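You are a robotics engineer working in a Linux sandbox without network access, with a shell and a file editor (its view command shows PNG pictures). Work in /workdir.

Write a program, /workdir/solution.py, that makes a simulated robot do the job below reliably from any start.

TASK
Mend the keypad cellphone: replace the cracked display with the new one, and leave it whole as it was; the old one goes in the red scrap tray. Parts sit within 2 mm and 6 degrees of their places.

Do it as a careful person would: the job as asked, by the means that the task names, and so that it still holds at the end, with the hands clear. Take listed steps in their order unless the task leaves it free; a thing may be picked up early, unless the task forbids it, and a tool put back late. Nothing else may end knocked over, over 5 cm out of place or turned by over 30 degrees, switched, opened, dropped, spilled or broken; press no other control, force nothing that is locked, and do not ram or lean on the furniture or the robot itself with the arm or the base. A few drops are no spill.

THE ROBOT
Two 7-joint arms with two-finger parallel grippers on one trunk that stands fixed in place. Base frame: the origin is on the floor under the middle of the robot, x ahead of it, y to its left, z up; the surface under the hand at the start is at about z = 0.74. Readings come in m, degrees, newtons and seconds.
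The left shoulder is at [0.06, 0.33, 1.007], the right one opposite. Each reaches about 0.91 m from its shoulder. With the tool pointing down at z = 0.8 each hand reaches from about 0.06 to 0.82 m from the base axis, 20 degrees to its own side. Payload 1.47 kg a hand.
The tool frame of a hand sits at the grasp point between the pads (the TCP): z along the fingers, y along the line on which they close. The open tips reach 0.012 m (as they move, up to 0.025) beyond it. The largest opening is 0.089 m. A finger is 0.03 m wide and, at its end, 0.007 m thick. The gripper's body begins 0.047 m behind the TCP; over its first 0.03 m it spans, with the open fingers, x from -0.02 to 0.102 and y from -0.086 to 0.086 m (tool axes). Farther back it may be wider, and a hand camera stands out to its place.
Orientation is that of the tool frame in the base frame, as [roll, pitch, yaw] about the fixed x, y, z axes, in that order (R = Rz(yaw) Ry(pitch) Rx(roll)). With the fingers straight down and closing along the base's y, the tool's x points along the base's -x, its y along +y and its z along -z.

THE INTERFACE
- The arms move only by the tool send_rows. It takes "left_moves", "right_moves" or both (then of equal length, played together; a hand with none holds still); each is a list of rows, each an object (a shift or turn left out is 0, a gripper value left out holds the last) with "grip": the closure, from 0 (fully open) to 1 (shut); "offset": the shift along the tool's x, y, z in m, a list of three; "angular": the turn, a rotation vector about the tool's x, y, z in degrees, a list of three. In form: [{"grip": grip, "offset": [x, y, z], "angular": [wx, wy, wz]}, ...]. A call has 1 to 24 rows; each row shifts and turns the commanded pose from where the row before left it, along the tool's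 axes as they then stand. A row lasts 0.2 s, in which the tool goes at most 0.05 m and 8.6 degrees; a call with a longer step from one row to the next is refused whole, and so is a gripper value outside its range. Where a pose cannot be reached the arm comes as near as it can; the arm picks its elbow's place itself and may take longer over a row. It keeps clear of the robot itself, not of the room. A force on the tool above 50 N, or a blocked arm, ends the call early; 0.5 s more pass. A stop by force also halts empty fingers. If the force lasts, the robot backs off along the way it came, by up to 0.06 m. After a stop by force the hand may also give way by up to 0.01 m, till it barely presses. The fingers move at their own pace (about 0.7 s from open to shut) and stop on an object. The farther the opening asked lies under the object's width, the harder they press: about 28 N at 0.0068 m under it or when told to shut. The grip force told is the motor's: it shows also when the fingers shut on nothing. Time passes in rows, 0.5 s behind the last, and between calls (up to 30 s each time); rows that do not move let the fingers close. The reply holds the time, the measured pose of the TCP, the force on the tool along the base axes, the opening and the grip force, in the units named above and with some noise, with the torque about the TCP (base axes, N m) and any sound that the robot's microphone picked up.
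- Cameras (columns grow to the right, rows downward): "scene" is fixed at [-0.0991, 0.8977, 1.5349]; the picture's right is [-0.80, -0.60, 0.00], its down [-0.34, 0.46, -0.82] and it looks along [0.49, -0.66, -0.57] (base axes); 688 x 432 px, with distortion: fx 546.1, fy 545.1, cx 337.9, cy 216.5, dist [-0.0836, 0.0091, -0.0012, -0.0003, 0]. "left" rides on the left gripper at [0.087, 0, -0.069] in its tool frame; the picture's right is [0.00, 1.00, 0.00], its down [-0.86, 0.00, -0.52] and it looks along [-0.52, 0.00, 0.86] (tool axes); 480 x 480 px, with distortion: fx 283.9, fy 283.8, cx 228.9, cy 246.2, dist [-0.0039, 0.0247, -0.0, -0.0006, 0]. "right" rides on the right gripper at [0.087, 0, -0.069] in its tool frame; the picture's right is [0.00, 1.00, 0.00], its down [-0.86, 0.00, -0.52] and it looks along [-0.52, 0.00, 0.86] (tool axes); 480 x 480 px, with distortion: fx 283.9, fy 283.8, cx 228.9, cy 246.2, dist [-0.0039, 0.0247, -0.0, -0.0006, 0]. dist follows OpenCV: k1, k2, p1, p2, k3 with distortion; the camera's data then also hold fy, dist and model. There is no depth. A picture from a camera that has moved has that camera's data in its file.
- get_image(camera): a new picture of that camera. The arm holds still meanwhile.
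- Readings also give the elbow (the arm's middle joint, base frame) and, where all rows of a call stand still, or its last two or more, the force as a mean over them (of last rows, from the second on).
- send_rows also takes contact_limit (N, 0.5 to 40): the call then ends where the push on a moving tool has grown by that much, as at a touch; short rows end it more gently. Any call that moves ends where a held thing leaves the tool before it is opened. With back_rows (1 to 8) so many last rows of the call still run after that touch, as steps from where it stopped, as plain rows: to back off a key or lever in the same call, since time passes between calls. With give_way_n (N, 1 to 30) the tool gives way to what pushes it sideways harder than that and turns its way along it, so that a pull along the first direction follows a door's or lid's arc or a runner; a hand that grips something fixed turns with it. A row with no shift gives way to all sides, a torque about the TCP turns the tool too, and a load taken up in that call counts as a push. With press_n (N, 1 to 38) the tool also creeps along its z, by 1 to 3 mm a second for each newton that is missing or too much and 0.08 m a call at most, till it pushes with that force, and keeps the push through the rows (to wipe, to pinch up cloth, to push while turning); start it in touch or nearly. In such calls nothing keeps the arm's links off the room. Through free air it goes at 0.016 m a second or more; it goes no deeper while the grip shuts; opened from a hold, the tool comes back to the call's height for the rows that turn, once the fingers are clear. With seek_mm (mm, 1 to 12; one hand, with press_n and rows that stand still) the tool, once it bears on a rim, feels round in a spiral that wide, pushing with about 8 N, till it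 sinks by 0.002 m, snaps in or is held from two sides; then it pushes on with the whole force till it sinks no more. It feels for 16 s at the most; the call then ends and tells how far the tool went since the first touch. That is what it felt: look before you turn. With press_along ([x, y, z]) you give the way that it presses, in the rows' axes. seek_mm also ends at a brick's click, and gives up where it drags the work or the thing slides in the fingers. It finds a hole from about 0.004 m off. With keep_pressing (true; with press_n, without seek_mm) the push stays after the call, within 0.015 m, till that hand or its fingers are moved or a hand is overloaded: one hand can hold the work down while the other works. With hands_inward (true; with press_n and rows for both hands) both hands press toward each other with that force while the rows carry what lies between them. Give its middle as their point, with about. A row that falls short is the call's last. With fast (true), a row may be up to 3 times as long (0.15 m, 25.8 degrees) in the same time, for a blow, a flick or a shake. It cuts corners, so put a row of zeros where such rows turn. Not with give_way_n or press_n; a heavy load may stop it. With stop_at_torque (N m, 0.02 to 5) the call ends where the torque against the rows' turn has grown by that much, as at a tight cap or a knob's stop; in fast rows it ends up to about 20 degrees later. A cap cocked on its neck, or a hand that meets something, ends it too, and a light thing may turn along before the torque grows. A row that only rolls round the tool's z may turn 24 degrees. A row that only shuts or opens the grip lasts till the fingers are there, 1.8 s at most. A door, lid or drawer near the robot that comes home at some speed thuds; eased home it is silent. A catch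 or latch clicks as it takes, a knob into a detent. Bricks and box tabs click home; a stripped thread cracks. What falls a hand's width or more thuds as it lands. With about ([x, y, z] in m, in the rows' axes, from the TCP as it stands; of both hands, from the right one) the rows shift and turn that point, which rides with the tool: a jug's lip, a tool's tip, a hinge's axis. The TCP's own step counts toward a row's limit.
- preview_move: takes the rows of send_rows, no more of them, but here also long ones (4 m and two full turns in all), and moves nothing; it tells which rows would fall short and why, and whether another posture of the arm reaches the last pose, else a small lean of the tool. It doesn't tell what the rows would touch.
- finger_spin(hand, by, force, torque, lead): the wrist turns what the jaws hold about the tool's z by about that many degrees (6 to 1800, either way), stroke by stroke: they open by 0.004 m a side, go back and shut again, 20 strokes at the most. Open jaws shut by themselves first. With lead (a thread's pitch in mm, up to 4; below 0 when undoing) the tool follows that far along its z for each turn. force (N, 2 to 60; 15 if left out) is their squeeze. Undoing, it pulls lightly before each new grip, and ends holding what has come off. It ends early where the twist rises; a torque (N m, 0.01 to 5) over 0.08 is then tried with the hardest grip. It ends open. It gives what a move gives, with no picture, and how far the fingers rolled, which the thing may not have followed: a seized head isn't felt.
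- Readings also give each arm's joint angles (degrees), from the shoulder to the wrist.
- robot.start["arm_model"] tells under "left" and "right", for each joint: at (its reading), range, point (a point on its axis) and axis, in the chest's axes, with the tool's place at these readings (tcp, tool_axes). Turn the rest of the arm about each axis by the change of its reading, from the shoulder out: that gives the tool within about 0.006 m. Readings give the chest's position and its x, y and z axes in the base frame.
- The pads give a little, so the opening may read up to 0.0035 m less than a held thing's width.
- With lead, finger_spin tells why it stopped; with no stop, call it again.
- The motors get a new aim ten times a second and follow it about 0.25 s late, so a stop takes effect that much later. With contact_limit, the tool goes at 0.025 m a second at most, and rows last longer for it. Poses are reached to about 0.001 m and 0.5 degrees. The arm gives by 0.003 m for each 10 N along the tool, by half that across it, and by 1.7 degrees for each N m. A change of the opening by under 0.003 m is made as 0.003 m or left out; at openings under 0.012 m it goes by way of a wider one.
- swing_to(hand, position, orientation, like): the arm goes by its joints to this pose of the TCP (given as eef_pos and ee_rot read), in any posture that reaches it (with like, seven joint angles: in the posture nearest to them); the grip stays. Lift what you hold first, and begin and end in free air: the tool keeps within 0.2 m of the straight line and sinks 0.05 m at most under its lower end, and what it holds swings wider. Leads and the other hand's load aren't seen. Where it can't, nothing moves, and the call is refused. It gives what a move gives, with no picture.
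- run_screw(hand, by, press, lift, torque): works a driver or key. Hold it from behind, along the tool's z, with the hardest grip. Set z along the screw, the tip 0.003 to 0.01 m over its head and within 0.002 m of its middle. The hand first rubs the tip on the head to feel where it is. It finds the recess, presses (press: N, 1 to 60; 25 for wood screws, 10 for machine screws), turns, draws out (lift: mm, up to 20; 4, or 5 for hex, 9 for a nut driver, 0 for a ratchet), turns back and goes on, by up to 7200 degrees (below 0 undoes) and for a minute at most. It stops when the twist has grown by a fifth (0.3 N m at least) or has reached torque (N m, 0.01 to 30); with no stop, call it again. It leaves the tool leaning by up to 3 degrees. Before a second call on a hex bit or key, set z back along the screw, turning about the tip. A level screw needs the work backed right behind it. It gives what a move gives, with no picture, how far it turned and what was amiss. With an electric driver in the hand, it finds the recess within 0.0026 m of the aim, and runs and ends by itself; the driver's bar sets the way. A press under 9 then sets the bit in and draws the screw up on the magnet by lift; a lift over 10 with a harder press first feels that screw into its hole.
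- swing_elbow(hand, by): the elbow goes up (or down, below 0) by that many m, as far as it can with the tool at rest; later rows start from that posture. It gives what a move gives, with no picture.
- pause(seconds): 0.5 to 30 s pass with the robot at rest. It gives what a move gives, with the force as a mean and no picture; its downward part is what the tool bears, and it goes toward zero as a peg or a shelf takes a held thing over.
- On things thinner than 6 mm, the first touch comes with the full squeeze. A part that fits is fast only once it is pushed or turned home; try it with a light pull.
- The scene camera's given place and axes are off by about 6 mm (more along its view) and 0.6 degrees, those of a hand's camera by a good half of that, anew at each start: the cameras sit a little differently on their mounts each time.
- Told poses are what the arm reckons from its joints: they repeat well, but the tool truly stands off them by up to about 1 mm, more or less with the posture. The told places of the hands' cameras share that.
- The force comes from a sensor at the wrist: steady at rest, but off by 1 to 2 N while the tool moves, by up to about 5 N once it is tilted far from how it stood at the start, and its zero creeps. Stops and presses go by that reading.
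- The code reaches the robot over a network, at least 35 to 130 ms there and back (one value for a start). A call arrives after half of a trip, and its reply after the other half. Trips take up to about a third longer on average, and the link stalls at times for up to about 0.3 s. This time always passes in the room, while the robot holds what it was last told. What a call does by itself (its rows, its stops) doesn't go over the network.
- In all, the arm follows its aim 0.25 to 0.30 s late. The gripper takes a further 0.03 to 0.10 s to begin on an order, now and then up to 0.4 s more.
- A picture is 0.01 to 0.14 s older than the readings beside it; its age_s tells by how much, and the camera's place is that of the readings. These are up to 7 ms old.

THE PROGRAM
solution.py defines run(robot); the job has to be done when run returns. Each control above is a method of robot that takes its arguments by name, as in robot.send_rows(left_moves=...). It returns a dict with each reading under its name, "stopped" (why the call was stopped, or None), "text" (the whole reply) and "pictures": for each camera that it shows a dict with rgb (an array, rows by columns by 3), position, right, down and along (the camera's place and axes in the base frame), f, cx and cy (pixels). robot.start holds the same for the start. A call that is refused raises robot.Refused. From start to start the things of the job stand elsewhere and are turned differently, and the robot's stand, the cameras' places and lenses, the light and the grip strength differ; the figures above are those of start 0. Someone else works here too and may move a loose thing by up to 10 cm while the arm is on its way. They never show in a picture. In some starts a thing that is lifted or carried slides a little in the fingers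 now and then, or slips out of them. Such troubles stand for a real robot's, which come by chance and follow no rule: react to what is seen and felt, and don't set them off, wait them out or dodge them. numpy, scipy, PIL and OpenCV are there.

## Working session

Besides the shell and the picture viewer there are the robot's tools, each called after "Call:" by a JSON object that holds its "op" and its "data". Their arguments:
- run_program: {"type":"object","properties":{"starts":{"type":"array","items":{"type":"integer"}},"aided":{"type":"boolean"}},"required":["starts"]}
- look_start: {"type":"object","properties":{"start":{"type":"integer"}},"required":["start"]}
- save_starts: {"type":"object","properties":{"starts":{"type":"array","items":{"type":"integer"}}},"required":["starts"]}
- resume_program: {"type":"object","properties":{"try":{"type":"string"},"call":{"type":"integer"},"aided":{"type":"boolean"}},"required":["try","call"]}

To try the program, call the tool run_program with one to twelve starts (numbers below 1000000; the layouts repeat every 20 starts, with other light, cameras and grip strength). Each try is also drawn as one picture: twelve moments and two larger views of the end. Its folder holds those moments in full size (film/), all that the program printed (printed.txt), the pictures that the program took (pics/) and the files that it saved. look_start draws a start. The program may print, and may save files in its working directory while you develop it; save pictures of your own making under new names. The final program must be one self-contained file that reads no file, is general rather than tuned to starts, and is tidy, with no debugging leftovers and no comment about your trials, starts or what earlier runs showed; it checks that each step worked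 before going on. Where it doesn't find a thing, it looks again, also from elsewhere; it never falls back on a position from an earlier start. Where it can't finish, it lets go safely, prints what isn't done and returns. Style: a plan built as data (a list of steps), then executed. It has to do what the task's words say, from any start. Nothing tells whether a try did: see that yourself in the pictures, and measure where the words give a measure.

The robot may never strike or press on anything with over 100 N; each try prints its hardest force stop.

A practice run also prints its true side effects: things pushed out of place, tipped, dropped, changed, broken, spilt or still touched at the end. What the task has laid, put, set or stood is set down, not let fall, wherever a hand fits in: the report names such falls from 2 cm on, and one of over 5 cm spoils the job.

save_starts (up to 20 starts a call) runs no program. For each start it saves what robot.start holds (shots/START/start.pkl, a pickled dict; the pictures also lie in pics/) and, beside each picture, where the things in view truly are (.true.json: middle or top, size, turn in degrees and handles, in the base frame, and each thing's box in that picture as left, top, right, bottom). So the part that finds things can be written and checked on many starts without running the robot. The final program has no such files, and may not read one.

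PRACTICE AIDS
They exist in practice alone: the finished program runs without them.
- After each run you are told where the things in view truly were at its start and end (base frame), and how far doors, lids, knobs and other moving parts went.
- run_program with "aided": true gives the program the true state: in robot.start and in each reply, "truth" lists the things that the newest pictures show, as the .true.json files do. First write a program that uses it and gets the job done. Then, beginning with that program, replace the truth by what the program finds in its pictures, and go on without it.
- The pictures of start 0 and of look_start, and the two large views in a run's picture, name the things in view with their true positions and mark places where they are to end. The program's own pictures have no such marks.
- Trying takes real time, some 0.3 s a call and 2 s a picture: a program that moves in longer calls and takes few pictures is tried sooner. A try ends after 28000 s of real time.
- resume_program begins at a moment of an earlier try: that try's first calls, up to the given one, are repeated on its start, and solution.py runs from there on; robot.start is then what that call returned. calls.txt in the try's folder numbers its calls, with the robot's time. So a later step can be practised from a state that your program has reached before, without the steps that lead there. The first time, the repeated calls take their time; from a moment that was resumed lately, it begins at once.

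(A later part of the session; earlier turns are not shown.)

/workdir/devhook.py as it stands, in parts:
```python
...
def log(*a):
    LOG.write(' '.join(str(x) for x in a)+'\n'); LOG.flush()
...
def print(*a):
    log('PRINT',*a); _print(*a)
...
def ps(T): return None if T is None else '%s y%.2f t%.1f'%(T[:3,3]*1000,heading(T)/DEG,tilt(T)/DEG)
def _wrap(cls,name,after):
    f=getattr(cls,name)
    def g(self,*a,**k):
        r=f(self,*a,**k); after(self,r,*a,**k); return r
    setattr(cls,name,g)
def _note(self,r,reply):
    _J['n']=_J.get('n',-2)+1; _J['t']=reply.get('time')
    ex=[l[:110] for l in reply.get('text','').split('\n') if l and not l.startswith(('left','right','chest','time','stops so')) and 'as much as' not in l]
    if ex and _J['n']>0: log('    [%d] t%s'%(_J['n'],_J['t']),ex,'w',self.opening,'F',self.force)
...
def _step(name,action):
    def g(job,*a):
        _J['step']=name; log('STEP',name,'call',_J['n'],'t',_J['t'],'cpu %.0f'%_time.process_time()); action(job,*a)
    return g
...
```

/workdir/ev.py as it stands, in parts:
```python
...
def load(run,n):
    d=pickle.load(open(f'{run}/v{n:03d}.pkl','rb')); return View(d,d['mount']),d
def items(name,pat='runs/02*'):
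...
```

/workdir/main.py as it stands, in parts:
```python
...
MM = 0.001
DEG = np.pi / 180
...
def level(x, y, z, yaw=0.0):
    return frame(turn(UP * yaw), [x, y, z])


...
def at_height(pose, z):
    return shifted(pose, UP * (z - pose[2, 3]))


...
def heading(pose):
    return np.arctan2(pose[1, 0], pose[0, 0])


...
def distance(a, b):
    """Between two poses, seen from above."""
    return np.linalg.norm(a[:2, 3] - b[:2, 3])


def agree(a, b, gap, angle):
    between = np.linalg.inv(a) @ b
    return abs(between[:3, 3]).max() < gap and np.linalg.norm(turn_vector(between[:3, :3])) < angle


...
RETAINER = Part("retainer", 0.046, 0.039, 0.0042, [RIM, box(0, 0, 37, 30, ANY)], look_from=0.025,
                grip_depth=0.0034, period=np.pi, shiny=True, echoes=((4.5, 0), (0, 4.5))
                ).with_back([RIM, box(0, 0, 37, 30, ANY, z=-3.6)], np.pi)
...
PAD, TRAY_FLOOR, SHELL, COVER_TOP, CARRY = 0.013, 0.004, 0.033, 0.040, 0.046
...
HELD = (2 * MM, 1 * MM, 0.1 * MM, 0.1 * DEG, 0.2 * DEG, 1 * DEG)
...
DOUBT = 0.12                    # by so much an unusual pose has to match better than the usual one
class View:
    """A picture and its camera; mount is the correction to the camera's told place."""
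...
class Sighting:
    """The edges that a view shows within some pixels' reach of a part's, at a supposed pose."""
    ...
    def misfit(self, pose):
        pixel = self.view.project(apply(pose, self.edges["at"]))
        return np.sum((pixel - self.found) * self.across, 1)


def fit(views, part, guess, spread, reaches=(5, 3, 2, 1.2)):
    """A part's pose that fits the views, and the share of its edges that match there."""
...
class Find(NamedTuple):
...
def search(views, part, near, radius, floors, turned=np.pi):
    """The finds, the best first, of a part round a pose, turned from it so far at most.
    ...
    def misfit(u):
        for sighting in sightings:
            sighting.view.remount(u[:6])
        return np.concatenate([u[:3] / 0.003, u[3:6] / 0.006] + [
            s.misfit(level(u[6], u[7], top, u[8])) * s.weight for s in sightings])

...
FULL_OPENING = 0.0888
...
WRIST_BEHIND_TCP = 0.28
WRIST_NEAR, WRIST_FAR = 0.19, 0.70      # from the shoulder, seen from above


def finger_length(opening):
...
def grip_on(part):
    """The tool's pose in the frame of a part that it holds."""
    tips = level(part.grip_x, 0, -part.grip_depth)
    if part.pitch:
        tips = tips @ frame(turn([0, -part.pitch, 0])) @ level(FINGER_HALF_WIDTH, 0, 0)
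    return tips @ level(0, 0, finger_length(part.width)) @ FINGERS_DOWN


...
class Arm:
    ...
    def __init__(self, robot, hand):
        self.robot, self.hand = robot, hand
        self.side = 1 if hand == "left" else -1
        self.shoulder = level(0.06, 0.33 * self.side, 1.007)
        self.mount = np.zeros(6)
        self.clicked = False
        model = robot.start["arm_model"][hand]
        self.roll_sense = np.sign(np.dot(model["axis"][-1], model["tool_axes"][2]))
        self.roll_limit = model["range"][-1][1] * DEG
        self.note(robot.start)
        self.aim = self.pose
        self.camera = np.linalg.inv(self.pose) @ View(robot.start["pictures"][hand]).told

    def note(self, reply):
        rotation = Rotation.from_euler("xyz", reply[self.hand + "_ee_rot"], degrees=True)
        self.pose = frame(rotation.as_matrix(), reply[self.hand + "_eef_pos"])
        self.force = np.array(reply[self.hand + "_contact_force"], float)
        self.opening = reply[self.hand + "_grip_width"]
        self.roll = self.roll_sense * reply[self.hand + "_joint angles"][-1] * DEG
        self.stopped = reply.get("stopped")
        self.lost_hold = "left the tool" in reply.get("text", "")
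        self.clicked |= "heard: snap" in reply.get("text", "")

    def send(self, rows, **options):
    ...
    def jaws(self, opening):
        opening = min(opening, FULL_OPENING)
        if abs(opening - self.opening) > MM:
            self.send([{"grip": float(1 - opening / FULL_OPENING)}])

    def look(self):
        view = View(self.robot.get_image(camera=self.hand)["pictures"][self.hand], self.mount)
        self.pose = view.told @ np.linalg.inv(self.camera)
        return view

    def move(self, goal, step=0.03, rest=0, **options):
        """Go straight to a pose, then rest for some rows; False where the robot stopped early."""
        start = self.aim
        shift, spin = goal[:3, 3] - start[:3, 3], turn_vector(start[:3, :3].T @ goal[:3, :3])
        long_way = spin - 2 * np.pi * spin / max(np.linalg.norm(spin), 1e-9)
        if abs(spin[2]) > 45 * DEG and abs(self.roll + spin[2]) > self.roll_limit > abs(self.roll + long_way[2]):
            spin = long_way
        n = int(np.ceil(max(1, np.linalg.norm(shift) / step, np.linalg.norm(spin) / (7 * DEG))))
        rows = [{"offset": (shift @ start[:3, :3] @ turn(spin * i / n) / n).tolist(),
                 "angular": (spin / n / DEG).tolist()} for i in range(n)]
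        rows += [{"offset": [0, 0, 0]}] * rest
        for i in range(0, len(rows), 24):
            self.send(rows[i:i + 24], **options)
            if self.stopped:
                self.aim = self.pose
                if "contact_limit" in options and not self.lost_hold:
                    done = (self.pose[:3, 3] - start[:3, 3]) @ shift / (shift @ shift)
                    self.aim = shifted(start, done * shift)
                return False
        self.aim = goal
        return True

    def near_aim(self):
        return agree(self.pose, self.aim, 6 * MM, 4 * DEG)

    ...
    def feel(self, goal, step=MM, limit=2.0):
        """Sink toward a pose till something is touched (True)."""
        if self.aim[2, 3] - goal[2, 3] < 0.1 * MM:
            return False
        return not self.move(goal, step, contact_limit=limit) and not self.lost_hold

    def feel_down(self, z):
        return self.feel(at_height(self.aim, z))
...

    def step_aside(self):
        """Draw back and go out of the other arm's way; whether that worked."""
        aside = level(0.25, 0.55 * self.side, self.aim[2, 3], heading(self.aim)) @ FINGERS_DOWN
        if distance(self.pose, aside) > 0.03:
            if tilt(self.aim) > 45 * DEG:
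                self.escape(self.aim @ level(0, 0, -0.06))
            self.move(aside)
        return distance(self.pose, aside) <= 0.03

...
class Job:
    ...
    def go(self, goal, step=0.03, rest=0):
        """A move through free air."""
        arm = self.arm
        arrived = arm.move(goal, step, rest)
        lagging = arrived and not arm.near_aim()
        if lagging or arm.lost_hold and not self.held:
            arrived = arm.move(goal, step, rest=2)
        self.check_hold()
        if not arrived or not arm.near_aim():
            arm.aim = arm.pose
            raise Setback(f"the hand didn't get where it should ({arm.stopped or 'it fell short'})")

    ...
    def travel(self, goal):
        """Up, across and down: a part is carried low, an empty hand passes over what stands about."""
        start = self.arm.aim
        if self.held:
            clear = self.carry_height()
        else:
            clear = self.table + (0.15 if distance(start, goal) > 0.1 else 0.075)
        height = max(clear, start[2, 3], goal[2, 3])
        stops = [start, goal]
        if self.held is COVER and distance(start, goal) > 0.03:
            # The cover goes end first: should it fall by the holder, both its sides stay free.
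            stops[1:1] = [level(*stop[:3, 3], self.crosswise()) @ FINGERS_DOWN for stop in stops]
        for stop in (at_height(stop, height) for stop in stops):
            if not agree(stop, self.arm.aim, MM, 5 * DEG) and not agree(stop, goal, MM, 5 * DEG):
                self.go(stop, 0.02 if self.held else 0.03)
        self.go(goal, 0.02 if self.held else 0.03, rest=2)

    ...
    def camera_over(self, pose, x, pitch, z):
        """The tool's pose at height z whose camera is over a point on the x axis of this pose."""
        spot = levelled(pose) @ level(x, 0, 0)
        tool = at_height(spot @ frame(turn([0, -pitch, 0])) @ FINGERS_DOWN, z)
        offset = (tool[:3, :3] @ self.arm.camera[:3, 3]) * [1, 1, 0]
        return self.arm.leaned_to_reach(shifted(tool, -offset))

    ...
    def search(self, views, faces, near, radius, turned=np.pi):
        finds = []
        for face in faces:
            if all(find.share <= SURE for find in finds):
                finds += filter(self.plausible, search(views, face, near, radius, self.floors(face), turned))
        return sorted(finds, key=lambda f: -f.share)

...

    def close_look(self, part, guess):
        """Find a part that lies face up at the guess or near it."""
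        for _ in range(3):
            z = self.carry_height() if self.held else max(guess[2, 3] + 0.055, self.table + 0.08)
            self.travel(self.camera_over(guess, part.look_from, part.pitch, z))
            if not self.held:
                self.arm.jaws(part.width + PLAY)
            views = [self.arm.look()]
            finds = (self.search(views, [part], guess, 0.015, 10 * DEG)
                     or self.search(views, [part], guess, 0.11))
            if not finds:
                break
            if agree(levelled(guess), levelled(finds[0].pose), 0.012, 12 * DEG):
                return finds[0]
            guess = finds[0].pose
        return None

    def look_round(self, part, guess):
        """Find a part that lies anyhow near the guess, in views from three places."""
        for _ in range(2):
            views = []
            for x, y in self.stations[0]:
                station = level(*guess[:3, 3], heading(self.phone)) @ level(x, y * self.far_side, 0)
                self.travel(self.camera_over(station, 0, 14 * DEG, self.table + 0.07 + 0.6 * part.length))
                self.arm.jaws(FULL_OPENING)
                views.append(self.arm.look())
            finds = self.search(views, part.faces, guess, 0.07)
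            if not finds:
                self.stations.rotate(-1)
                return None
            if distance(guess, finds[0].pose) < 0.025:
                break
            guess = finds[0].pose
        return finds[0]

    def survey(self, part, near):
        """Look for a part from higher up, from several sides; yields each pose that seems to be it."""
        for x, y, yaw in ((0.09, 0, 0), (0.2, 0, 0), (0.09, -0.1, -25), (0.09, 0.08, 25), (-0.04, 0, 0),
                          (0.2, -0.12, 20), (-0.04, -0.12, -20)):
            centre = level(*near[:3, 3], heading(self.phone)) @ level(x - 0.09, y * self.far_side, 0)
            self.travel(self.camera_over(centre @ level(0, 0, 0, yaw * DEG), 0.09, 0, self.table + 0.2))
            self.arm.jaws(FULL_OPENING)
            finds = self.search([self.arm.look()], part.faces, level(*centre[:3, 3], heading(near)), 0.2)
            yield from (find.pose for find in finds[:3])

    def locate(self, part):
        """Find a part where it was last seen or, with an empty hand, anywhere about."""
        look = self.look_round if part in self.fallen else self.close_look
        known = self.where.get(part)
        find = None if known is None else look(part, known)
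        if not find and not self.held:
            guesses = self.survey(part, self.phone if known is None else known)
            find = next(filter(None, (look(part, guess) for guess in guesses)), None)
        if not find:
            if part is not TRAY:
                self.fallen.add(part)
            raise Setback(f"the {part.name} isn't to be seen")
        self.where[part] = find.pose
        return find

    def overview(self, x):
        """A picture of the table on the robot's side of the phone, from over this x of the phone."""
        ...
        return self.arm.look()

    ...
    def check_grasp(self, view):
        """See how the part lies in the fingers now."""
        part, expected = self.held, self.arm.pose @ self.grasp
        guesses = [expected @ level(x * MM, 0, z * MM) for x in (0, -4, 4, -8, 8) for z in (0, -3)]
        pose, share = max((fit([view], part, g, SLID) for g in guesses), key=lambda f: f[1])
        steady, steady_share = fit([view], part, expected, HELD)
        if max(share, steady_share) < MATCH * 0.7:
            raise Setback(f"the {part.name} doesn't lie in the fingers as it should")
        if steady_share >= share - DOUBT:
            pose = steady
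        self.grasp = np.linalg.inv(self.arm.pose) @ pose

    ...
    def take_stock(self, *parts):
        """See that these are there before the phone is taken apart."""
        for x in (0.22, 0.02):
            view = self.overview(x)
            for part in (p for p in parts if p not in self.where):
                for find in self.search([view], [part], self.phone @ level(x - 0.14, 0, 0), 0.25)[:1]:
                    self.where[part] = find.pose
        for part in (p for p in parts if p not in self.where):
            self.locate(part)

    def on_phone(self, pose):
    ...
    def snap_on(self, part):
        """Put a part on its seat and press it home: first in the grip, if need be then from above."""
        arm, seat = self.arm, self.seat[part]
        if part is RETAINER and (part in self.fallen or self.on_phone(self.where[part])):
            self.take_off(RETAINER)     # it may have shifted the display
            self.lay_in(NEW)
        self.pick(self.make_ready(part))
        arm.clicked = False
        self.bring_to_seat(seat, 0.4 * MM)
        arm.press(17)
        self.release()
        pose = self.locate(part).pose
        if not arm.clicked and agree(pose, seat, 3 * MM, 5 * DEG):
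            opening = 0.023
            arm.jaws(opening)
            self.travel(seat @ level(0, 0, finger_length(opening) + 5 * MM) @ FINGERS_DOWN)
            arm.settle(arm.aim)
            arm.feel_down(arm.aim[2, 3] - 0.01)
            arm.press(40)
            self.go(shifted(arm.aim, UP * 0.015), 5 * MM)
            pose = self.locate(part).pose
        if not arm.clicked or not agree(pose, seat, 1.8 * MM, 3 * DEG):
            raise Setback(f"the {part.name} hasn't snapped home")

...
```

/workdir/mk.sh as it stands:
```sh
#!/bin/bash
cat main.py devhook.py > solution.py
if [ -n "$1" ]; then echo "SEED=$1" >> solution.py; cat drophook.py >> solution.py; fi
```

```bash
cd /workdir && cat > edit10.py <<'EOF'
s = open('main.py').read()
def rep(a, b, n=1):
    global s
    assert s.count(a) == n, (s.count(a), a)
    s = s.replace(a, b)

# out of reach is a stop
rep('''        self.stopped = reply.get("stopped")
        self.lost_hold = "left the tool" in reply.get("text", "")
        self.clicked |= "heard: snap" in reply.get("text", "")
''', '''        self.elbow = reply[self.hand + "_elbow"]
        text = reply.get("text", "")
        self.fell_short = "out of reach" in text
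        self.stopped = reply.get("stopped") or ("out of reach" if self.fell_short else None)
        self.lost_hold = "left the tool" in text
        self.clicked |= "heard: snap" in text
''')
rep('''                if "contact_limit" in options and not self.lost_hold:
''', '''                if "contact_limit" in options and self.touched():
''')
rep('''    def near_aim(self):''', '''    def touched(self):
        return bool(self.stopped) and not self.lost_hold and not self.fell_short

    def near_aim(self):''')
rep('''        return not self.move(goal, step, contact_limit=limit) and not self.lost_hold
''', '''        self.move(goal, step, contact_limit=limit)
        return self.touched()
''')
rep('''({arm.stopped or 'it fell short'})''', '''({arm.stopped or 'held back'})''')
rep('''    def step_aside(self):''', '''    def unwind(self):
        """Go back to the pose and the posture of the start, with the elbow high."""
        start = self.robot.start
        for goal in (at_height(self.aim, self.home[2, 3]), self.home):
            self.move(goal)
        if self.stopped:
            return
        with suppress(self.robot.Refused):
            self.note(self.robot.swing_to(
                hand=self.hand, position=start[self.hand + "_eef_pos"],
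                orientation=start[self.hand + "_ee_rot"], like=start[self.hand + "_joint angles"]))
            self.aim = self.pose

    def step_aside(self):''')
rep('''        self.aim = self.pose
        self.camera =''', '''        self.home = self.aim = self.pose
        self.camera =''')
rep('''        start = self.arm.aim
        if self.held:
            clear''', '''        if not self.held and self.arm.elbow[2] < ELBOW_LOW:
            self.arm.unwind()
        start = self.arm.aim
        if self.held:
            clear''')
rep('''WRIST_NEAR, WRIST_FAR = 0.19, 0.70      # from the shoulder, seen from above
''', '''WRIST_NEAR, WRIST_FAR = 0.19, 0.70      # from the shoulder, seen from above
ELBOW_LOW = 1.1                 # many moves can wind an arm up, till its elbow sinks under this
''')

# the grasp check
rep('''        if steady_share >= share - DOUBT:
            pose = steady''', '''        if steady_share >= share - DOUBT or agree(pose, expected, 2.5 * MM, 4 * DEG):
            pose = steady''')
rep('''        if not arm.clicked and agree(pose, seat, 3 * MM, 5 * DEG):''',
    '''        if not arm.clicked and distance(pose, seat) < 1.5 * MM and agree(pose, seat, 2.2 * MM, 4 * DEG):''')

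# the search
rep('''            self.travel(self.camera_over(centre @ level(0, 0, 0, yaw * DEG), 0.09, 0, self.table + 0.2))
            self.arm.jaws(FULL_OPENING)
            finds = self.search([self.arm.look()], part.faces, level(*centre[:3, 3], heading(near)), 0.2)
            yield from (find.pose for find in finds[:3])
''', '''            station = self.camera_over(centre @ level(0, 0, 0, yaw * DEG), 0.09, 0, self.table + 0.2)
            view = self.look_from(station)
            if view:
                finds = self.search([view], part.faces, level(*centre[:3, 3], heading(near)), 0.2)
                yield from (find.pose for find in finds[:3])
''')
rep('''        for _ in range(2):
            views = []
            for x, y in self.stations[0]:
                station = level(*guess[:3, 3], heading(self.phone)) @ level(x, y * self.far_side, 0)
                self.travel(self.camera_over(station, 0, 14 * DEG, self.table + 0.07 + 0.6 * part.length))
                self.arm.jaws(FULL_OPENING)
                views.append(self.arm.look())
            finds = self.search(views, part.faces, guess, 0.07)
''', '''        for _ in range(2):
            centre, z = level(*guess[:3, 3], heading(self.phone)), self.table + 0.07 + 0.6 * part.length
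            stations = [centre @ level(x, y * self.far_side, 0) for x, y in self.stations[0]]
            views = list(filter(None, (self.look_from(self.camera_over(s, 0, 14 * DEG, z)) for s in stations)))
            finds = views and self.search(views, part.faces, guess, 0.07)
''')
rep('''    def close_look(self, part, guess):''', '''    def look_from(self, tool):
        """A view with the empty hand in this pose; None where that is out of reach."""
        try:
            self.travel(tool)
        except Setback:
            if self.arm.fell_short:
                return None
            raise
        self.arm.jaws(FULL_OPENING)
        return self.arm.look()

    def close_look(self, part, guess):''')
rep('''            guesses = self.survey(part, self.phone if known is None else known)
            find = next(filter(None, (look(part, guess) for guess in guesses)), None)
''', '''            guesses = (guess for near in (known, self.phone) if near is not None
                       for guess in self.survey(part, near))
            find = next(filter(None, (look(part, guess) for guess in guesses)), None)
''')
rep('''        for x in (0.22, 0.02):
            view = self.overview(x)
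            for part in (p for p in parts if p not in self.where):
                for find in self.search([view], [part], self.phone @ level(x - 0.14, 0, 0), 0.25)[:1]:
                    self.where[part] = find.pose
        for part in (p for p in parts if p not in self.where):
            self.locate(part)
''', '''        views = {x: self.overview(x) for x in (0.22, 0.02)}
        for part in parts:
            finds = [find for x, view in views.items()
                     for find in self.search([view], [part], self.phone @ level(x - 0.14, 0, 0), 0.25)]
            if finds:
                self.where[part] = max(finds, key=lambda f: f.share).pose
            self.locate(part)
''')
open('main.py', 'w').write(s)

s = open('devhook.py').read()
rep("""not l.startswith(('left','right','chest','time','stops so'))""", """not l.startswith(('left_','right_','left joints','right joints','chest','time','stops so'))""")
rep("""    ex=[l[:110]""", """    if self.hand=='left': _J.setdefault('post',[]).append([self.elbow[2],*reply['left_joint angles'][:3]])
    ex=[l[:170]""")
rep("""        _J['step']=name; log(""", """        P=np.array(_J['post']); _J['post']=_J['post'][-1:]; log('   posture elbow %.3f j1 %.0f..%.0f j2 %.0f..%.0f j3 %.0f..%.0f'%(P[:,0].min(),P[:,1].min(),P[:,1].max(),P[:,2].min(),P[:,2].max(),P[:,3].min(),P[:,3].max()))
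        _J['step']=name; log(""")
s += """_wrap(Arm,'unwind',lambda s,r:log('   unwind',ps(s.pose),s.elbow,s.stopped))
"""
open('devhook.py', 'w').write(s)
EOF
python3 edit10.py && ./mk.sh && python3 -c "import ast;ast.parse(open('solution.py').read())"
```

```text
(no output)
```

Call:
{"op": "run_program", "data": {"starts": [2,4,5,8,9,10,11,14,17,19], "aided": true}}

```text
start 2: the program ran to its end; ended at 403 s after 302 calls; force stops 0; side effects: none; picture: runs/041_start2/film.png
truly, at the start (base frame, m): new display middle [0.639, 0.175, 0.755], turned -133.0 degrees; steel display retainer middle [0.602, -0.046, 0.775], turned -135.0 degrees; blue keypad cover middle [0.583, -0.064, 0.777], turned -135.0 degrees; cracked display middle [0.602, -0.046, 0.775], turned -135.0 degrees; red scrap tray top [0.468, -0.187, 0.744], turned -135.0 degrees; red scrap tray middle [0.468, -0.187, 0.752], turned -135.0 degrees; small parts board middle [0.691, 0.126, 0.746], turned -133.0 degrees; teal spray cap middle [0.714, 0.25, 0.758], turned 45.0 degrees; keypad cellphone leaflet middle [0.761, -0.265, 0.873], turned -142.0 degrees; black spray nozzle middle [0.762, 0.206, 0.748], turned 45.0 degrees
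truly, at the end (base frame, m): new display middle [0.601, -0.046, 0.775], turned -135.0 degrees; steel display retainer middle [0.602, -0.046, 0.775], turned -135.0 degrees; blue keypad cover middle [0.583, -0.064, 0.777], turned -135.0 degrees; cracked display middle [0.468, -0.187, 0.746], turned -134.0 degrees; red scrap tray top [0.468, -0.187, 0.744], turned -135.0 degrees; small parts board middle [0.691, 0.126, 0.746], turned -133.0 degrees; red scrap tray middle [0.468, -0.187, 0.752], turned -135.0 degrees; keypad cellphone leaflet middle [0.761, -0.265, 0.873], turned -142.0 degrees; screen spray bottle middle [0.815, 0.146, 0.797], turned -135.0 degrees; black spray nozzle middle [0.762, 0.206, 0.748], turned 45.0 degrees; teal spray cap middle [0.714, 0.25, 0.758], turned 45.0 degrees
The phone is mended.

start 4: the program ran to its end; ended at 404 s after 311 calls; force stops 0; side effects: none; picture: runs/041_start4/film.png
truly, at the start (base frame, m): new display middle [0.355, 0.175, 0.755], turned -88.0 degrees; steel display retainer middle [0.508, 0.043, 0.775], turned -90.0 degrees; blue keypad cover middle [0.508, 0.017, 0.777], turned -90.0 degrees; cracked display middle [0.508, 0.043, 0.775], turned -90.0 degrees; red scrap tray top [0.513, -0.151, 0.744], turned -90.0 degrees; small parts board middle [0.427, 0.178, 0.746], turned -88.0 degrees; screen spray bottle middle [0.523, 0.33, 0.797], turned -90.0 degrees; teal spray cap middle [0.378, 0.332, 0.758], turned 90.0 degrees; black spray nozzle middle [0.443, 0.335, 0.748], turned 90.0 degrees; red scrap tray middle [0.513, -0.151, 0.752], turned -90.0 degrees; keypad cellphone leaflet middle [0.758, 0.036, 0.873], turned -86.0 degrees
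truly, at the end (base frame, m): new display middle [0.508, 0.043, 0.775], turned -90.0 degrees; steel display retainer middle [0.508, 0.043, 0.775], turned -90.0 degrees; blue keypad cover middle [0.508, 0.017, 0.777], turned -90.0 degrees; cracked display middle [0.513, -0.15, 0.746], turned -90.0 degrees; red scrap tray top [0.513, -0.151, 0.744], turned -90.0 degrees; small parts board middle [0.427, 0.178, 0.746], turned -88.0 degrees; keypad cellphone leaflet middle [0.758, 0.036, 0.873], turned -86.0 degrees; red scrap tray middle [0.513, -0.151, 0.752], turned -90.0 degrees; screen spray bottle middle [0.523, 0.33, 0.797], turned -90.0 degrees; black spray nozzle middle [0.443, 0.335, 0.748], turned 90.0 degrees
snap on the retainer: the retainer has been moved
The phone is mended.

start 5: the program ran to its end; ended at 490 s after 364 calls; force stops 0; side effects: none; picture: runs/041_start5/film.png
truly, at the start (base frame, m): new display middle [0.323, 0.197, 0.755], turned -85.0 degrees; steel display retainer middle [0.408, 0.043, 0.775], turned -90.0 degrees; blue keypad cover middle [0.408, 0.017, 0.777], turned -90.0 degrees; cracked display middle [0.408, 0.043, 0.775], turned -90.0 degrees; red scrap tray top [0.413, -0.151, 0.744], turned -90.0 degrees; red scrap tray middle [0.413, -0.151, 0.752], turned -90.0 degrees; screen spray bottle middle [0.423, 0.33, 0.797], turned -90.0 degrees; small parts board middle [0.395, 0.204, 0.746], turned -85.0 degrees; keypad cellphone leaflet middle [0.67, 0.01, 0.873], turned -85.0 degrees; black spray nozzle middle [0.343, 0.335, 0.748], turned 90.0 degrees; teal spray cap middle [0.278, 0.332, 0.758], turned 90.0 degrees
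truly, at the end (base frame, m): new display middle [0.408, 0.043, 0.775], turned -90.0 degrees; steel display retainer middle [0.408, 0.043, 0.775], turned -90.0 degrees; blue keypad cover middle [0.408, 0.017, 0.777], turned -90.0 degrees; cracked display middle [0.412, -0.151, 0.746], turned -90.0 degrees; red scrap tray top [0.413, -0.151, 0.744], turned -90.0 degrees; small parts board middle [0.395, 0.204, 0.746], turned -85.0 degrees; red scrap tray middle [0.413, -0.151, 0.752], turned -90.0 degrees; keypad cellphone leaflet middle [0.67, 0.01, 0.873], turned -85.0 degrees; screen spray bottle middle [0.423, 0.33, 0.797], turned -90.0 degrees; black spray nozzle middle [0.343, 0.335, 0.748], turned 90.0 degrees; teal spray cap middle [0.278, 0.332, 0.758], turned 90.0 degrees
snap on the retainer: the retainer has been moved
snap on the retainer: the retainer hasn't snapped home
The phone is mended.

start 8: the program ran to its end; ended at 372 s after 291 calls; force stops 0; side effects: none; picture: runs/041_start8/film.png
truly, at the start (base frame, m): new display middle [0.382, 0.139, 0.755], turned -88.0 degrees; steel display retainer middle [0.458, -0.007, 0.775], turned -90.0 degrees; blue keypad cover middle [0.458, -0.033, 0.777], turned -90.0 degrees; cracked display middle [0.458, -0.007, 0.775], turned -90.0 degrees; red scrap tray top [0.463, -0.201, 0.744], turned -90.0 degrees; screen spray bottle middle [0.473, 0.28, 0.797], turned -90.0 degrees; red scrap tray middle [0.463, -0.201, 0.752], turned -90.0 degrees; teal spray cap middle [0.328, 0.282, 0.758], turned 90.0 degrees; small parts board middle [0.454, 0.141, 0.746], turned -88.0 degrees; black spray nozzle middle [0.393, 0.285, 0.748], turned 90.0 degrees
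truly, at the end (base frame, m): new display middle [0.458, -0.007, 0.775], turned -90.0 degrees; steel display retainer middle [0.458, -0.007, 0.775], turned -90.0 degrees; blue keypad cover middle [0.458, -0.033, 0.777], turned -90.0 degrees; cracked display middle [0.462, -0.201, 0.746], turned -90.0 degrees; red scrap tray top [0.463, -0.201, 0.744], turned -90.0 degrees; small parts board middle [0.454, 0.141, 0.746], turned -88.0 degrees; red scrap tray middle [0.463, -0.201, 0.752], turned -90.0 degrees; keypad cellphone leaflet middle [0.725, -0.045, 0.873], turned -98.0 degrees; screen spray bottle middle [0.473, 0.28, 0.797], turned -90.0 degrees; black spray nozzle middle [0.393, 0.285, 0.748], turned 90.0 degrees; teal spray cap middle [0.328, 0.282, 0.758], turned 90.0 degrees
The phone is mended.

start 9: the program ran to its end; ended at 441 s after 304 calls; force stops 0; side effects: none; picture: runs/041_start9/film.png
truly, at the start (base frame, m): new display middle [0.34, 0.078, 0.755], turned -79.0 degrees; steel display retainer middle [0.408, -0.057, 0.775], turned -90.0 degrees; blue keypad cover middle [0.408, -0.083, 0.777], turned -90.0 degrees; cracked display middle [0.408, -0.057, 0.775], turned -90.0 degrees; red scrap tray top [0.413, -0.251, 0.744], turned -90.0 degrees; screen spray bottle middle [0.423, 0.23, 0.797], turned -90.0 degrees; small parts board middle [0.41, 0.092, 0.746], turned -79.0 degrees; red scrap tray middle [0.413, -0.251, 0.752], turned -90.0 degrees; keypad cellphone leaflet middle [0.669, -0.038, 0.873], turned -82.0 degrees; black spray nozzle middle [0.343, 0.235, 0.748], turned 90.0 degrees; teal spray cap middle [0.278, 0.232, 0.758], turned 90.0 degrees
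truly, at the end (base frame, m): new display middle [0.408, -0.057, 0.775], turned -90.0 degrees; steel display retainer middle [0.408, -0.057, 0.775], turned -90.0 degrees; blue keypad cover middle [0.408, -0.083, 0.777], turned -90.0 degrees; cracked display middle [0.413, -0.251, 0.746], turned -90.0 degrees; red scrap tray top [0.413, -0.251, 0.744], turned -90.0 degrees; small parts board middle [0.41, 0.092, 0.746], turned -79.0 degrees; keypad cellphone leaflet middle [0.669, -0.038, 0.873], turned -82.0 degrees; red scrap tray middle [0.413, -0.251, 0.752], turned -90.0 degrees; screen spray bottle middle [0.423, 0.23, 0.797], turned -90.0 degrees; black spray nozzle middle [0.343, 0.235, 0.748], turned 90.0 degrees; teal spray cap middle [0.278, 0.232, 0.758], turned 90.0 degrees
take off the cover: the cover slipped out of the fingers
The phone is mended.

start 10: the program ran to its end; ended at 371 s after 290 calls; force stops 0; side effects: none; picture: runs/041_start10/film.png
truly, at the start (base frame, m): new display middle [0.274, 0.175, 0.755], turned -82.0 degrees; steel display retainer middle [0.408, 0.043, 0.775], turned -90.0 degrees; blue keypad cover middle [0.408, 0.017, 0.777], turned -90.0 degrees; cracked display middle [0.408, 0.043, 0.775], turned -90.0 degrees; red scrap tray top [0.413, -0.151, 0.744], turned -90.0 degrees; screen spray bottle middle [0.423, 0.33, 0.797], turned -90.0 degrees; small parts board middle [0.345, 0.185, 0.746], turned -82.0 degrees; keypad cellphone leaflet middle [0.667, 0.058, 0.873], turned -92.0 degrees; black spray nozzle middle [0.343, 0.335, 0.748], turned 90.0 degrees; red scrap tray middle [0.413, -0.151, 0.752], turned -90.0 degrees; teal spray cap middle [0.278, 0.332, 0.758],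 turned 90.0 degrees
truly, at the end (base frame, m): new display middle [0.408, 0.043, 0.775], turned -90.0 degrees; steel display retainer middle [0.408, 0.043, 0.775], turned -90.0 degrees; blue keypad cover middle [0.408, 0.017, 0.777], turned -90.0 degrees; cracked display middle [0.412, -0.15, 0.746], turned -90.0 degrees; red scrap tray top [0.413, -0.151, 0.744], turned -90.0 degrees; small parts board middle [0.345, 0.185, 0.746], turned -82.0 degrees; red scrap tray middle [0.413, -0.151, 0.752], turned -90.0 degrees; keypad cellphone leaflet middle [0.667, 0.058, 0.873], turned -92.0 degrees; screen spray bottle middle [0.423, 0.33, 0.797], turned -90.0 degrees; black spray nozzle middle [0.343, 0.335, 0.748], turned 90.0 degrees; teal spray cap middle [0.278, 0.332, 0.758], turned 90.0 degrees
The phone is mended.

start 11: the program ran to its end; ended at 396 s after 289 calls; force stops 0; side effects: none; picture: runs/041_start11/film.png
truly, at the start (base frame, m): new display middle [0.366, 0.179, 0.755], turned -101.0 degrees; steel display retainer middle [0.408, 0.043, 0.775], turned -90.0 degrees; blue keypad cover middle [0.408, 0.017, 0.777], turned -90.0 degrees; cracked display middle [0.408, 0.043, 0.775], turned -90.0 degrees; red scrap tray top [0.413, -0.151, 0.744], turned -90.0 degrees; small parts board middle [0.437, 0.166, 0.746], turned -101.0 degrees; screen spray bottle middle [0.423, 0.33, 0.797], turned -90.0 degrees; red scrap tray middle [0.413, -0.151, 0.752], turned -90.0 degrees; black spray nozzle middle [0.343, 0.335, 0.748], turned 90.0 degrees; keypad cellphone leaflet middle [0.686, 0.019, 0.873], turned -89.0 degrees; teal spray cap middle [0.278, 0.332, 0.758], turned 90.0 degrees
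truly, at the end (base frame, m): new display middle [0.408, 0.043, 0.775], turned -90.0 degrees; steel display retainer middle [0.408, 0.043, 0.775], turned -90.0 degrees; blue keypad cover middle [0.408, 0.017, 0.777], turned -90.0 degrees; cracked display middle [0.414, -0.151, 0.746], turned -90.0 degrees; red scrap tray top [0.413, -0.151, 0.744], turned -90.0 degrees; small parts board middle [0.437, 0.166, 0.746], turned -101.0 degrees; red scrap tray middle [0.413, -0.151, 0.752], turned -90.0 degrees; keypad cellphone leaflet middle [0.686, 0.019, 0.873], turned -89.0 degrees; screen spray bottle middle [0.423, 0.33, 0.797], turned -90.0 degrees; black spray nozzle middle [0.343, 0.335, 0.748], turned 90.0 degrees; teal spray cap middle [0.278, 0.332, 0.758], turned 90.0 degrees
The phone is mended.

start 14: the program ran to its end; ended at 415 s after 299 calls; force stops 0; side effects: none; picture: runs/041_start14/film.png
truly, at the start (base frame, m): new display middle [0.313, 0.22, 0.755], turned -74.0 degrees; steel display retainer middle [0.408, 0.093, 0.775], turned -90.0 degrees; blue keypad cover middle [0.408, 0.067, 0.777], turned -90.0 degrees; cracked display middle [0.408, 0.093, 0.775], turned -90.0 degrees; red scrap tray top [0.413, -0.101, 0.744], turned -90.0 degrees; red scrap tray middle [0.413, -0.101, 0.752], turned -90.0 degrees; screen spray bottle middle [0.423, 0.38, 0.797], turned -90.0 degrees; small parts board middle [0.383, 0.241, 0.746], turned -74.0 degrees; keypad cellphone leaflet middle [0.688, 0.097, 0.873], turned -96.0 degrees; black spray nozzle middle [0.343, 0.385, 0.748], turned 90.0 degrees; teal spray cap middle [0.278, 0.382, 0.758], turned 90.0 degrees
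truly, at the end (base frame, m): new display middle [0.408, 0.093, 0.775], turned -90.0 degrees; steel display retainer middle [0.408, 0.093, 0.775], turned -90.0 degrees; blue keypad cover middle [0.408, 0.067, 0.777], turned -90.0 degrees; cracked display middle [0.412, -0.101, 0.746], turned -90.0 degrees; red scrap tray top [0.413, -0.101, 0.744], turned -90.0 degrees; small parts board middle [0.383, 0.241, 0.746], turned -74.0 degrees; red scrap tray middle [0.413, -0.101, 0.752], turned -90.0 degrees; keypad cellphone leaflet middle [0.688, 0.097, 0.873], turned -96.0 degrees; screen spray bottle middle [0.423, 0.38, 0.797], turned -90.0 degrees; black spray nozzle middle [0.343, 0.385, 0.748], turned 90.0 degrees; teal spray cap middle [0.278, 0.382, 0.758], turned 90.0 degrees
snap on the cover: the cover slipped out of the fingers
The phone is mended.

start 17: the program ran to its end; ended at 471 s after 345 calls; force stops 0; side effects: none; picture: runs/041_start17/film.png
truly, at the start (base frame, m): new display middle [0.371, 0.199, 0.755], turned -85.0 degrees; steel display retainer middle [0.408, 0.043, 0.775], turned -90.0 degrees; blue keypad cover middle [0.408, 0.017, 0.777], turned -90.0 degrees; cracked display middle [0.408, 0.043, 0.775], turned -90.0 degrees; red scrap tray top [0.413, -0.151, 0.744], turned -90.0 degrees; screen spray bottle middle [0.423, 0.33, 0.797], turned -90.0 degrees; small parts board middle [0.443, 0.205, 0.746], turned -85.0 degrees; red scrap tray middle [0.413, -0.151, 0.752], turned -90.0 degrees; black spray nozzle middle [0.343, 0.335, 0.748], turned 90.0 degrees; teal spray cap middle [0.278, 0.332, 0.758], turned 90.0 degrees; keypad cellphone leaflet middle [0.699, 0.013, 0.873], turned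 -98.0 degrees
truly, at the end (base frame, m): new display middle [0.408, 0.043, 0.775], turned -90.0 degrees; steel display retainer middle [0.408, 0.043, 0.775], turned -90.0 degrees; blue keypad cover middle [0.408, 0.017, 0.777], turned -90.0 degrees; cracked display middle [0.411, -0.15, 0.746], turned -90.0 degrees; red scrap tray top [0.413, -0.151, 0.744], turned -90.0 degrees; small parts board middle [0.443, 0.205, 0.746], turned -85.0 degrees; red scrap tray middle [0.413, -0.151, 0.752], turned -90.0 degrees; keypad cellphone leaflet middle [0.699, 0.013, 0.873], turned -98.0 degrees; screen spray bottle middle [0.423, 0.33, 0.797], turned -90.0 degrees; black spray nozzle middle [0.343, 0.335, 0.748], turned 90.0 degrees; teal spray cap middle [0.278, 0.332, 0.758], turned 90.0 degrees
snap on the retainer: the retainer slipped out of the fingers
The phone is mended.

start 19: the program ran to its end; ended at 689 s after 479 calls; force stops 0; side effects: none; picture: runs/041_start19/film.png
truly, at the start (base frame, m): new display middle [0.328, 0.165, 0.755], turned -99.0 degrees; steel display retainer middle [0.458, -0.007, 0.775], turned -90.0 degrees; blue keypad cover middle [0.458, -0.033, 0.777], turned -90.0 degrees; cracked display middle [0.458, -0.007, 0.775], turned -90.0 degrees; red scrap tray top [0.463, -0.201, 0.744], turned -90.0 degrees; screen spray bottle middle [0.473, 0.28, 0.797], turned -90.0 degrees; small parts board middle [0.399, 0.154, 0.746], turned -99.0 degrees; black spray nozzle middle [0.393, 0.285, 0.748], turned 90.0 degrees; teal spray cap middle [0.328, 0.282, 0.758], turned 90.0 degrees; red scrap tray middle [0.463, -0.201, 0.752], turned -90.0 degrees; keypad cellphone leaflet middle [0.719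, -0.037, 0.873], turned -85.0 degrees
truly, at the end (base frame, m): new display middle [0.458, -0.007, 0.775], turned -90.0 degrees; steel display retainer middle [0.458, -0.007, 0.775], turned -91.0 degrees; blue keypad cover middle [0.458, -0.033, 0.777], turned -90.0 degrees; cracked display middle [0.463, -0.2, 0.746], turned -90.0 degrees; red scrap tray top [0.463, -0.201, 0.744], turned -90.0 degrees; small parts board middle [0.399, 0.154, 0.746], turned -99.0 degrees; red scrap tray middle [0.463, -0.201, 0.752], turned -90.0 degrees; keypad cellphone leaflet middle [0.719, -0.037, 0.873], turned -85.0 degrees; screen spray bottle middle [0.473, 0.28, 0.797], turned -90.0 degrees; black spray nozzle middle [0.393, 0.285, 0.748], turned 90.0 degrees; teal spray cap middle [0.328, 0.282, 0.758], turned 90.0 degrees
put the cracked display in the scrap tray: the hand didn't get where it should (out of reach)
snap on the retainer: the retainer hasn't snapped home
The phone is mended.
```

```bash
cd /workdir && for d in runs/041*; do echo "$d $(grep posture $d/log.txt | awk '{printf "%s/%s ", $3, $5}')"; grep -E "unwind|out of reach" $d/log.txt | cut -c1-220; done; for s in 5 19; do echo == $s; grep -B12 -A3 "hasn't snapped" runs/041_start$s/log.txt | cut -c1-170; done; grep -B6 -A6 "didn't get where" runs/041_start19/log.txt | cut -c1-200
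```

```text
runs/041_start10 1.303/39..39 1.303/39..39 1.282/37..44 1.191/31..58 1.264/53..86 1.276/80..90 1.204/77..86 1.159/46..154 1.273/81..116 1.274/58..89 
runs/041_start11 1.304/40..40 1.304/40..40 1.281/38..44 1.264/38..58 1.264/50..78 1.280/63..78 1.217/58..72 1.258/51..79 1.279/64..75 1.276/44..68 
runs/041_start14 1.290/56..56 1.290/56..56 1.290/44..56 1.201/27..64 1.276/59..84 1.282/78..100 1.174/76..173 1.103/55..156 1.178/94..138 1.240/76..116 1.281/69..82 
runs/041_start17 1.302/39..39 1.302/39..39 1.283/37..43 1.264/33..58 1.264/53..82 1.278/74..85 1.212/71..80 1.254/51..102 1.280/78..102 1.279/68..82 1.275/48..74 
runs/041_start19 1.287/76..76 1.287/76..76 1.245/71..84 1.160/67..176 1.160/152..176 1.124/135..172 1.023/132..175 1.037/74..149 1.211/57..90 1.219/90..147 1.102/75..169 1.129/144..176 
    [130] t202.6 ['left hand out of reach, approached as far as the arm can: row 3 (row 3: joint 1 at its end (1 is at the shoulder); short by 0.017 m and 0.0 degrees)'] w 0.0328 F [ 0.   0.5 -0.3]
PRINT put the cracked display in the scrap tray: the hand didn't get where it should (out of reach)
   unwind [ 424.5  185.4 1009. ] y-179.90 t0.1 [0.0721, 0.425, 1.289] None
runs/041_start2 1.300/53..53 1.300/53..53 1.159/46..57 1.159/15..66 1.149/45..86 1.133/37..93 1.129/36..61 1.133/22..56 1.133/35..57 1.153/42..88 
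runs/041_start4 1.299/38..38 1.299/38..38 1.251/33..49 1.227/36..54 1.227/52..90 1.238/64..92 1.168/60..74 1.215/48..84 1.265/72..94 1.226/74..105 1.209/68..122 
runs/041_start5 1.300/38..38 1.300/38..38 1.283/36..42 1.234/30..57 1.264/52..84 1.277/76..85 1.208/73..84 1.219/47..157 1.285/78..114 1.278/75..91 1.275/75..105 1.275/55..83 
runs/041_start8 1.289/62..62 1.289/62..62 1.254/53..66 1.222/53..72 1.222/70..112 1.237/80..120 1.153/78..100 1.205/67..165 1.231/84..147 1.206/80..130 
runs/041_start9 1.302/29..29 1.302/29..29 1.256/29..48 1.227/38..54 1.227/48..59 1.244/45..78 1.255/55..78 1.167/51..64 1.222/49..66 1.254/61..73 1.243/50..83 
== 5
   see v187 retainer x1 [239.95  81.88 743.13] y-84.79 t0.0 1 q0.96 [0.96 0.96 0.96] 
   see v189 retainer x1 [240.15  81.96 743.13] y-84.77 t0.0 1 q0.89 [0.89 0.89 0.71] 
   pick retainer  [240.15  81.96 743.13] y-84.77 t0.0
   feel False z 763.4 to 764.0 [-0.1  0.7  0. ]
   gripped 0.0387 [240.4  81.7 764.3] y-84.70 t0.3 [-0.3  0.4  0. ]
   picked d [ 0.59 -0.72  0.65  0.2  -0.4  -0.13]
   grasp v211 [ 5.69  0.56 -1.55  0.01  2.04  0.21] q slid 0.89 held 0.65 w 0.0387
   grasp v213 [-0.21  0.04  0.    0.    0.03 -0.01] q slid 0.93 held 0.85 w 0.0387
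   feel True z 799.7 to 793.9 [0.  0.6 0.1]
   at seat [ 0.02  0.2   1.77  0.22 -0.12 -0.1 ] [0.  0.6 0.1]
   press 17 False -0/2/11@98.7 -2/2/15@98.4 1/-0/16@98.3 -2/2/22@98.2 -0/1/3@98.4 w 0.0387
   see v233 retainer x1 [407.61  50.54 778.29] y-89.68 t5.4 1 q0.80 [0.8 0.8 0.8] seat [-6.64 -0.24  1.9   0.11]
PRINT snap on the retainer: the retainer hasn't snapped home
   posture elbow 1.278 j1 75..91 j2 -32..16 j3 -47..-34
STEP snap on the retainer call 234 t 323.7 cpu 23
   see v237 retainer x1 [408.2   50.92 776.08] y-89.30 t0.0 1 q0.83 [0.83 0.82 0.64] seat [-7.02  0.36 -0.32  0.5 ]
== 19
STEP snap on the retainer call 210 t 330.6 cpu 44
   see v215 retainer x1 [358.84   5.99 743.88] y-89.45 t0.0 1 q0.88 [0.88 0.87 0.68] 
   pick retainer  [358.84   5.99 743.88] y-89.45 t0.0
   feel False z 764.3 to 764.8 [ 0.  -0.1  0.2]
   gripped 0.0389 [358.8   5.6 764.6] y-89.60 t0.2 [0.1 0.  0.5]
   picked d [-0.65 -0.6   0.52 -0.2  -0.2   0.04]
   grasp v234 [ 4.36  0.29 -1.11  0.05 -1.65 -0.05] q slid 0.84 held 0.70 w 0.0389
   grasp v236 [0.03 0.05 0.02 0.   0.07 0.14] q slid 0.85 held 0.82 w 0.0389
   feel True z 801.6 to 794.4 [-0.3 -0.3  0.9]
   at seat [ 0.33  0.19  3.23 -0.04  0.03  0.19] [-0.3 -0.3  0.9]
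   press 17 False -1/1/10@1.1 -1/1/13@0.3 -0/-0/15@0.1 -0/-0/19@0.1 -1/0/3@0.3 w 0.0389
   see v250 retainer x1 [460.21  -2.41 780.2 ] y-89.48 t2.5 1 q0.82 [0.82 0.82 0.6 ] seat [-3.98  1.75  3.46  0.1 ]
PRINT snap on the retainer: the retainer hasn't snapped home
   posture elbow 1.219 j1 90..147 j2 14..38 j3 -109..-55
STEP snap on the retainer call 251 t 378.9 cpu 46
   see v254 retainer x1 [460.47  -2.45 780.11] y-89.40 t2.2 1 q0.83 [0.83 0.82 0.6 ] seat [-3.94  2.    3.37  0.18]
   pick cracked display  [458.88  -6.62 776.41] y-89.71 t0.0
   feel False z 801.0 to 800.9 [0.1 0.4 0. ]
   gripped 0.0328 [458.4  -8.6 801.2] y-89.90 t14.0 [-0.2  0.6  0.1]
   picked d [-0.18 -0.23 -0.36 -0.19  0.    0.12]
   see v129 scrap tray x1 [ 463.88 -200.46  761.93] y-89.60 t0.0 1 q1.00 [1.   0.64 0.54] 
    [130] t202.6 ['left hand out of reach, approached as far as the arm can: row 3 (row 3: joint 1 at its end (1 is at the shoulder); short by 0.017 m and 0.0 degrees)'] w 0.0328 F [ 0.   0.5 -0.3]
PRINT put the cracked display in the scrap tray: the hand didn't get where it should (out of reach)
   feel True z 801.1 to 785.9 [-0.1  0.6  0.4]
   posture elbow 1.023 j1 132..175 j2 -87..-59 j3 -102..-76
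STEP put the cracked display in the scrap tray call 135 t 211.7 cpu 22
   unwind [ 424.5  185.4 1009. ] y-179.90 t0.1 [0.0721, 0.425, 1.289] None
   see v142 scrap tray x1 [ 463.57 -201.14  762.4 ] y-89.69 t0.0 1 q1.00 [1.   0.65 0.54] 
   see v146 cracked display x3 [459.14  -7.14 776.43] y-89.78 t0.0 1 q0.86 [0.86 0.86 0.86] seat [ 0.5   0.37  0.05 -0.05]
```

```bash
cd /workdir && cat > ev_ret.py <<'EOF'
import pickle,glob,re,numpy as np,sys
from main import *
np.set_printoptions(precision=2,suppress=True,linewidth=200)
def vec(l): return np.array([float(x) for x in re.search(r'\[(.*?)\]',l).group(1).split()])
def gather():
    S=[]
    for d in sorted(glob.glob('runs/0[234]*')):
        try: L=open(d+'/log.txt').read().split('\n')
        except: continue
        step=''; table=None
        for l in L:
            if l.startswith('STEP'): step=l
            if l.startswith('   phone'): table=vec(l)[2]*MM-COVER_TOP
            m=re.match(r'   grasp v(\d+)',l); k=re.match(r'   see v(\d+) retainer (x1 )?\[',l)
            if m and 'retainer' in step or k and ' t0.0' in l:
                n=int((m or k).group(1))
                try: v=pickle.load(open('%s/v%03d.pkl'%(d,n),'rb'))
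                except: continue
                t=[t for t in v['truth'] or [] if 'retainer' in t['name'] and 'centre' in t]
                if not t or t[0]['tilt']>1: continue
                c=np.array(t[0]['centre'])
                if m:
                    pose=v['pose']@np.linalg.inv(grip_on(RETAINER)); kind='hand'
                    e=(np.linalg.inv(pose)@np.append(c,1))[0]
                    if abs(e)>0.003: continue
                else:
                    pose=level(*(vec(l)*MM),float(re.search(r' y(-?[\d.]+)',l).group(1))*DEG); kind='seat' if c[2]>0.77 else 'table'
                    if np.linalg.norm(pose[:2,3]-c[:2])>0.002 or c[2]>0.7755 or 0.743<c[2]<0.77: continue
                S.append((kind,d[5:],n,View(v,v['mount']),pose,c))
    return S
if __name__=='__main__':
    S=gather()
    for kind in ('hand','table','seat'):
        R=[];Q=[];N=0
        for k,d,n,v,pose,c in S:
            if k!=kind: continue
            p,q=fit([v],RETAINER,pose,HELD); s=Sighting(v,RETAINER,p,2.0); e=s.misfit(p); Q.append(q); N+=1
            r=[]
            for g in (0,1):
                for o in ((1,0),(-1,0),(0,1),(0,-1)):
                    m=(RETAINER.group==g)&(RETAINER.edges['out'][:,:2]==o).all(1)&(s.strength>2.5)
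                    r.append(-np.median(e[m]) if m.sum()>3 else np.nan)
            R.append(r)
        R=np.array(R); print(kind,N,'q',np.percentile(Q,[10,50,90])); print('  outward px: outer +x -x +y -y | inner'); print('  ',np.nanmedian(R,0)); print('   sd',np.nanstd(R,0))
EOF
python3 ev_ret.py 2>&1 | grep -v Warn
```

```text
  R=np.array(R); print(kind,N,'q',np.percentile(Q,[10,50,90])); print('  outward px: outer +x -x +y -y | inner'); print('  ',np.nanmedian(R,0)); print('   sd',np.nanstd(R,0))
  var = nanvar(a, axis=axis, dtype=dtype, out=out, ddof=ddof,
hand 112 q [0.7  0.82 0.96]
  outward px: outer +x -x +y -y | inner
   [  nan  0.08 -0.62 -0.6  -0.   -0.04 -0.1  -0.12]
   sd [ nan 0.43 0.2  0.19 0.21 0.21 0.19 0.19]
table 132 q [0.9  0.96 0.99]
  outward px: outer +x -x +y -y | inner
   [-0.43 -0.2  -0.23 -0.14  0.25  0.    0.13  0.04]
   sd [0.18 0.15 0.08 0.06 0.31 0.15 0.16 0.09]
seat 141 q [0.84 0.93 0.98]
  outward px: outer +x -x +y -y | inner
   [-0.16 -0.03 -0.04  0.01  0.06 -0.51  0.29  0.04]
   sd [0.11 0.11 0.1  0.08 0.13 0.46 0.51 0.57]
```

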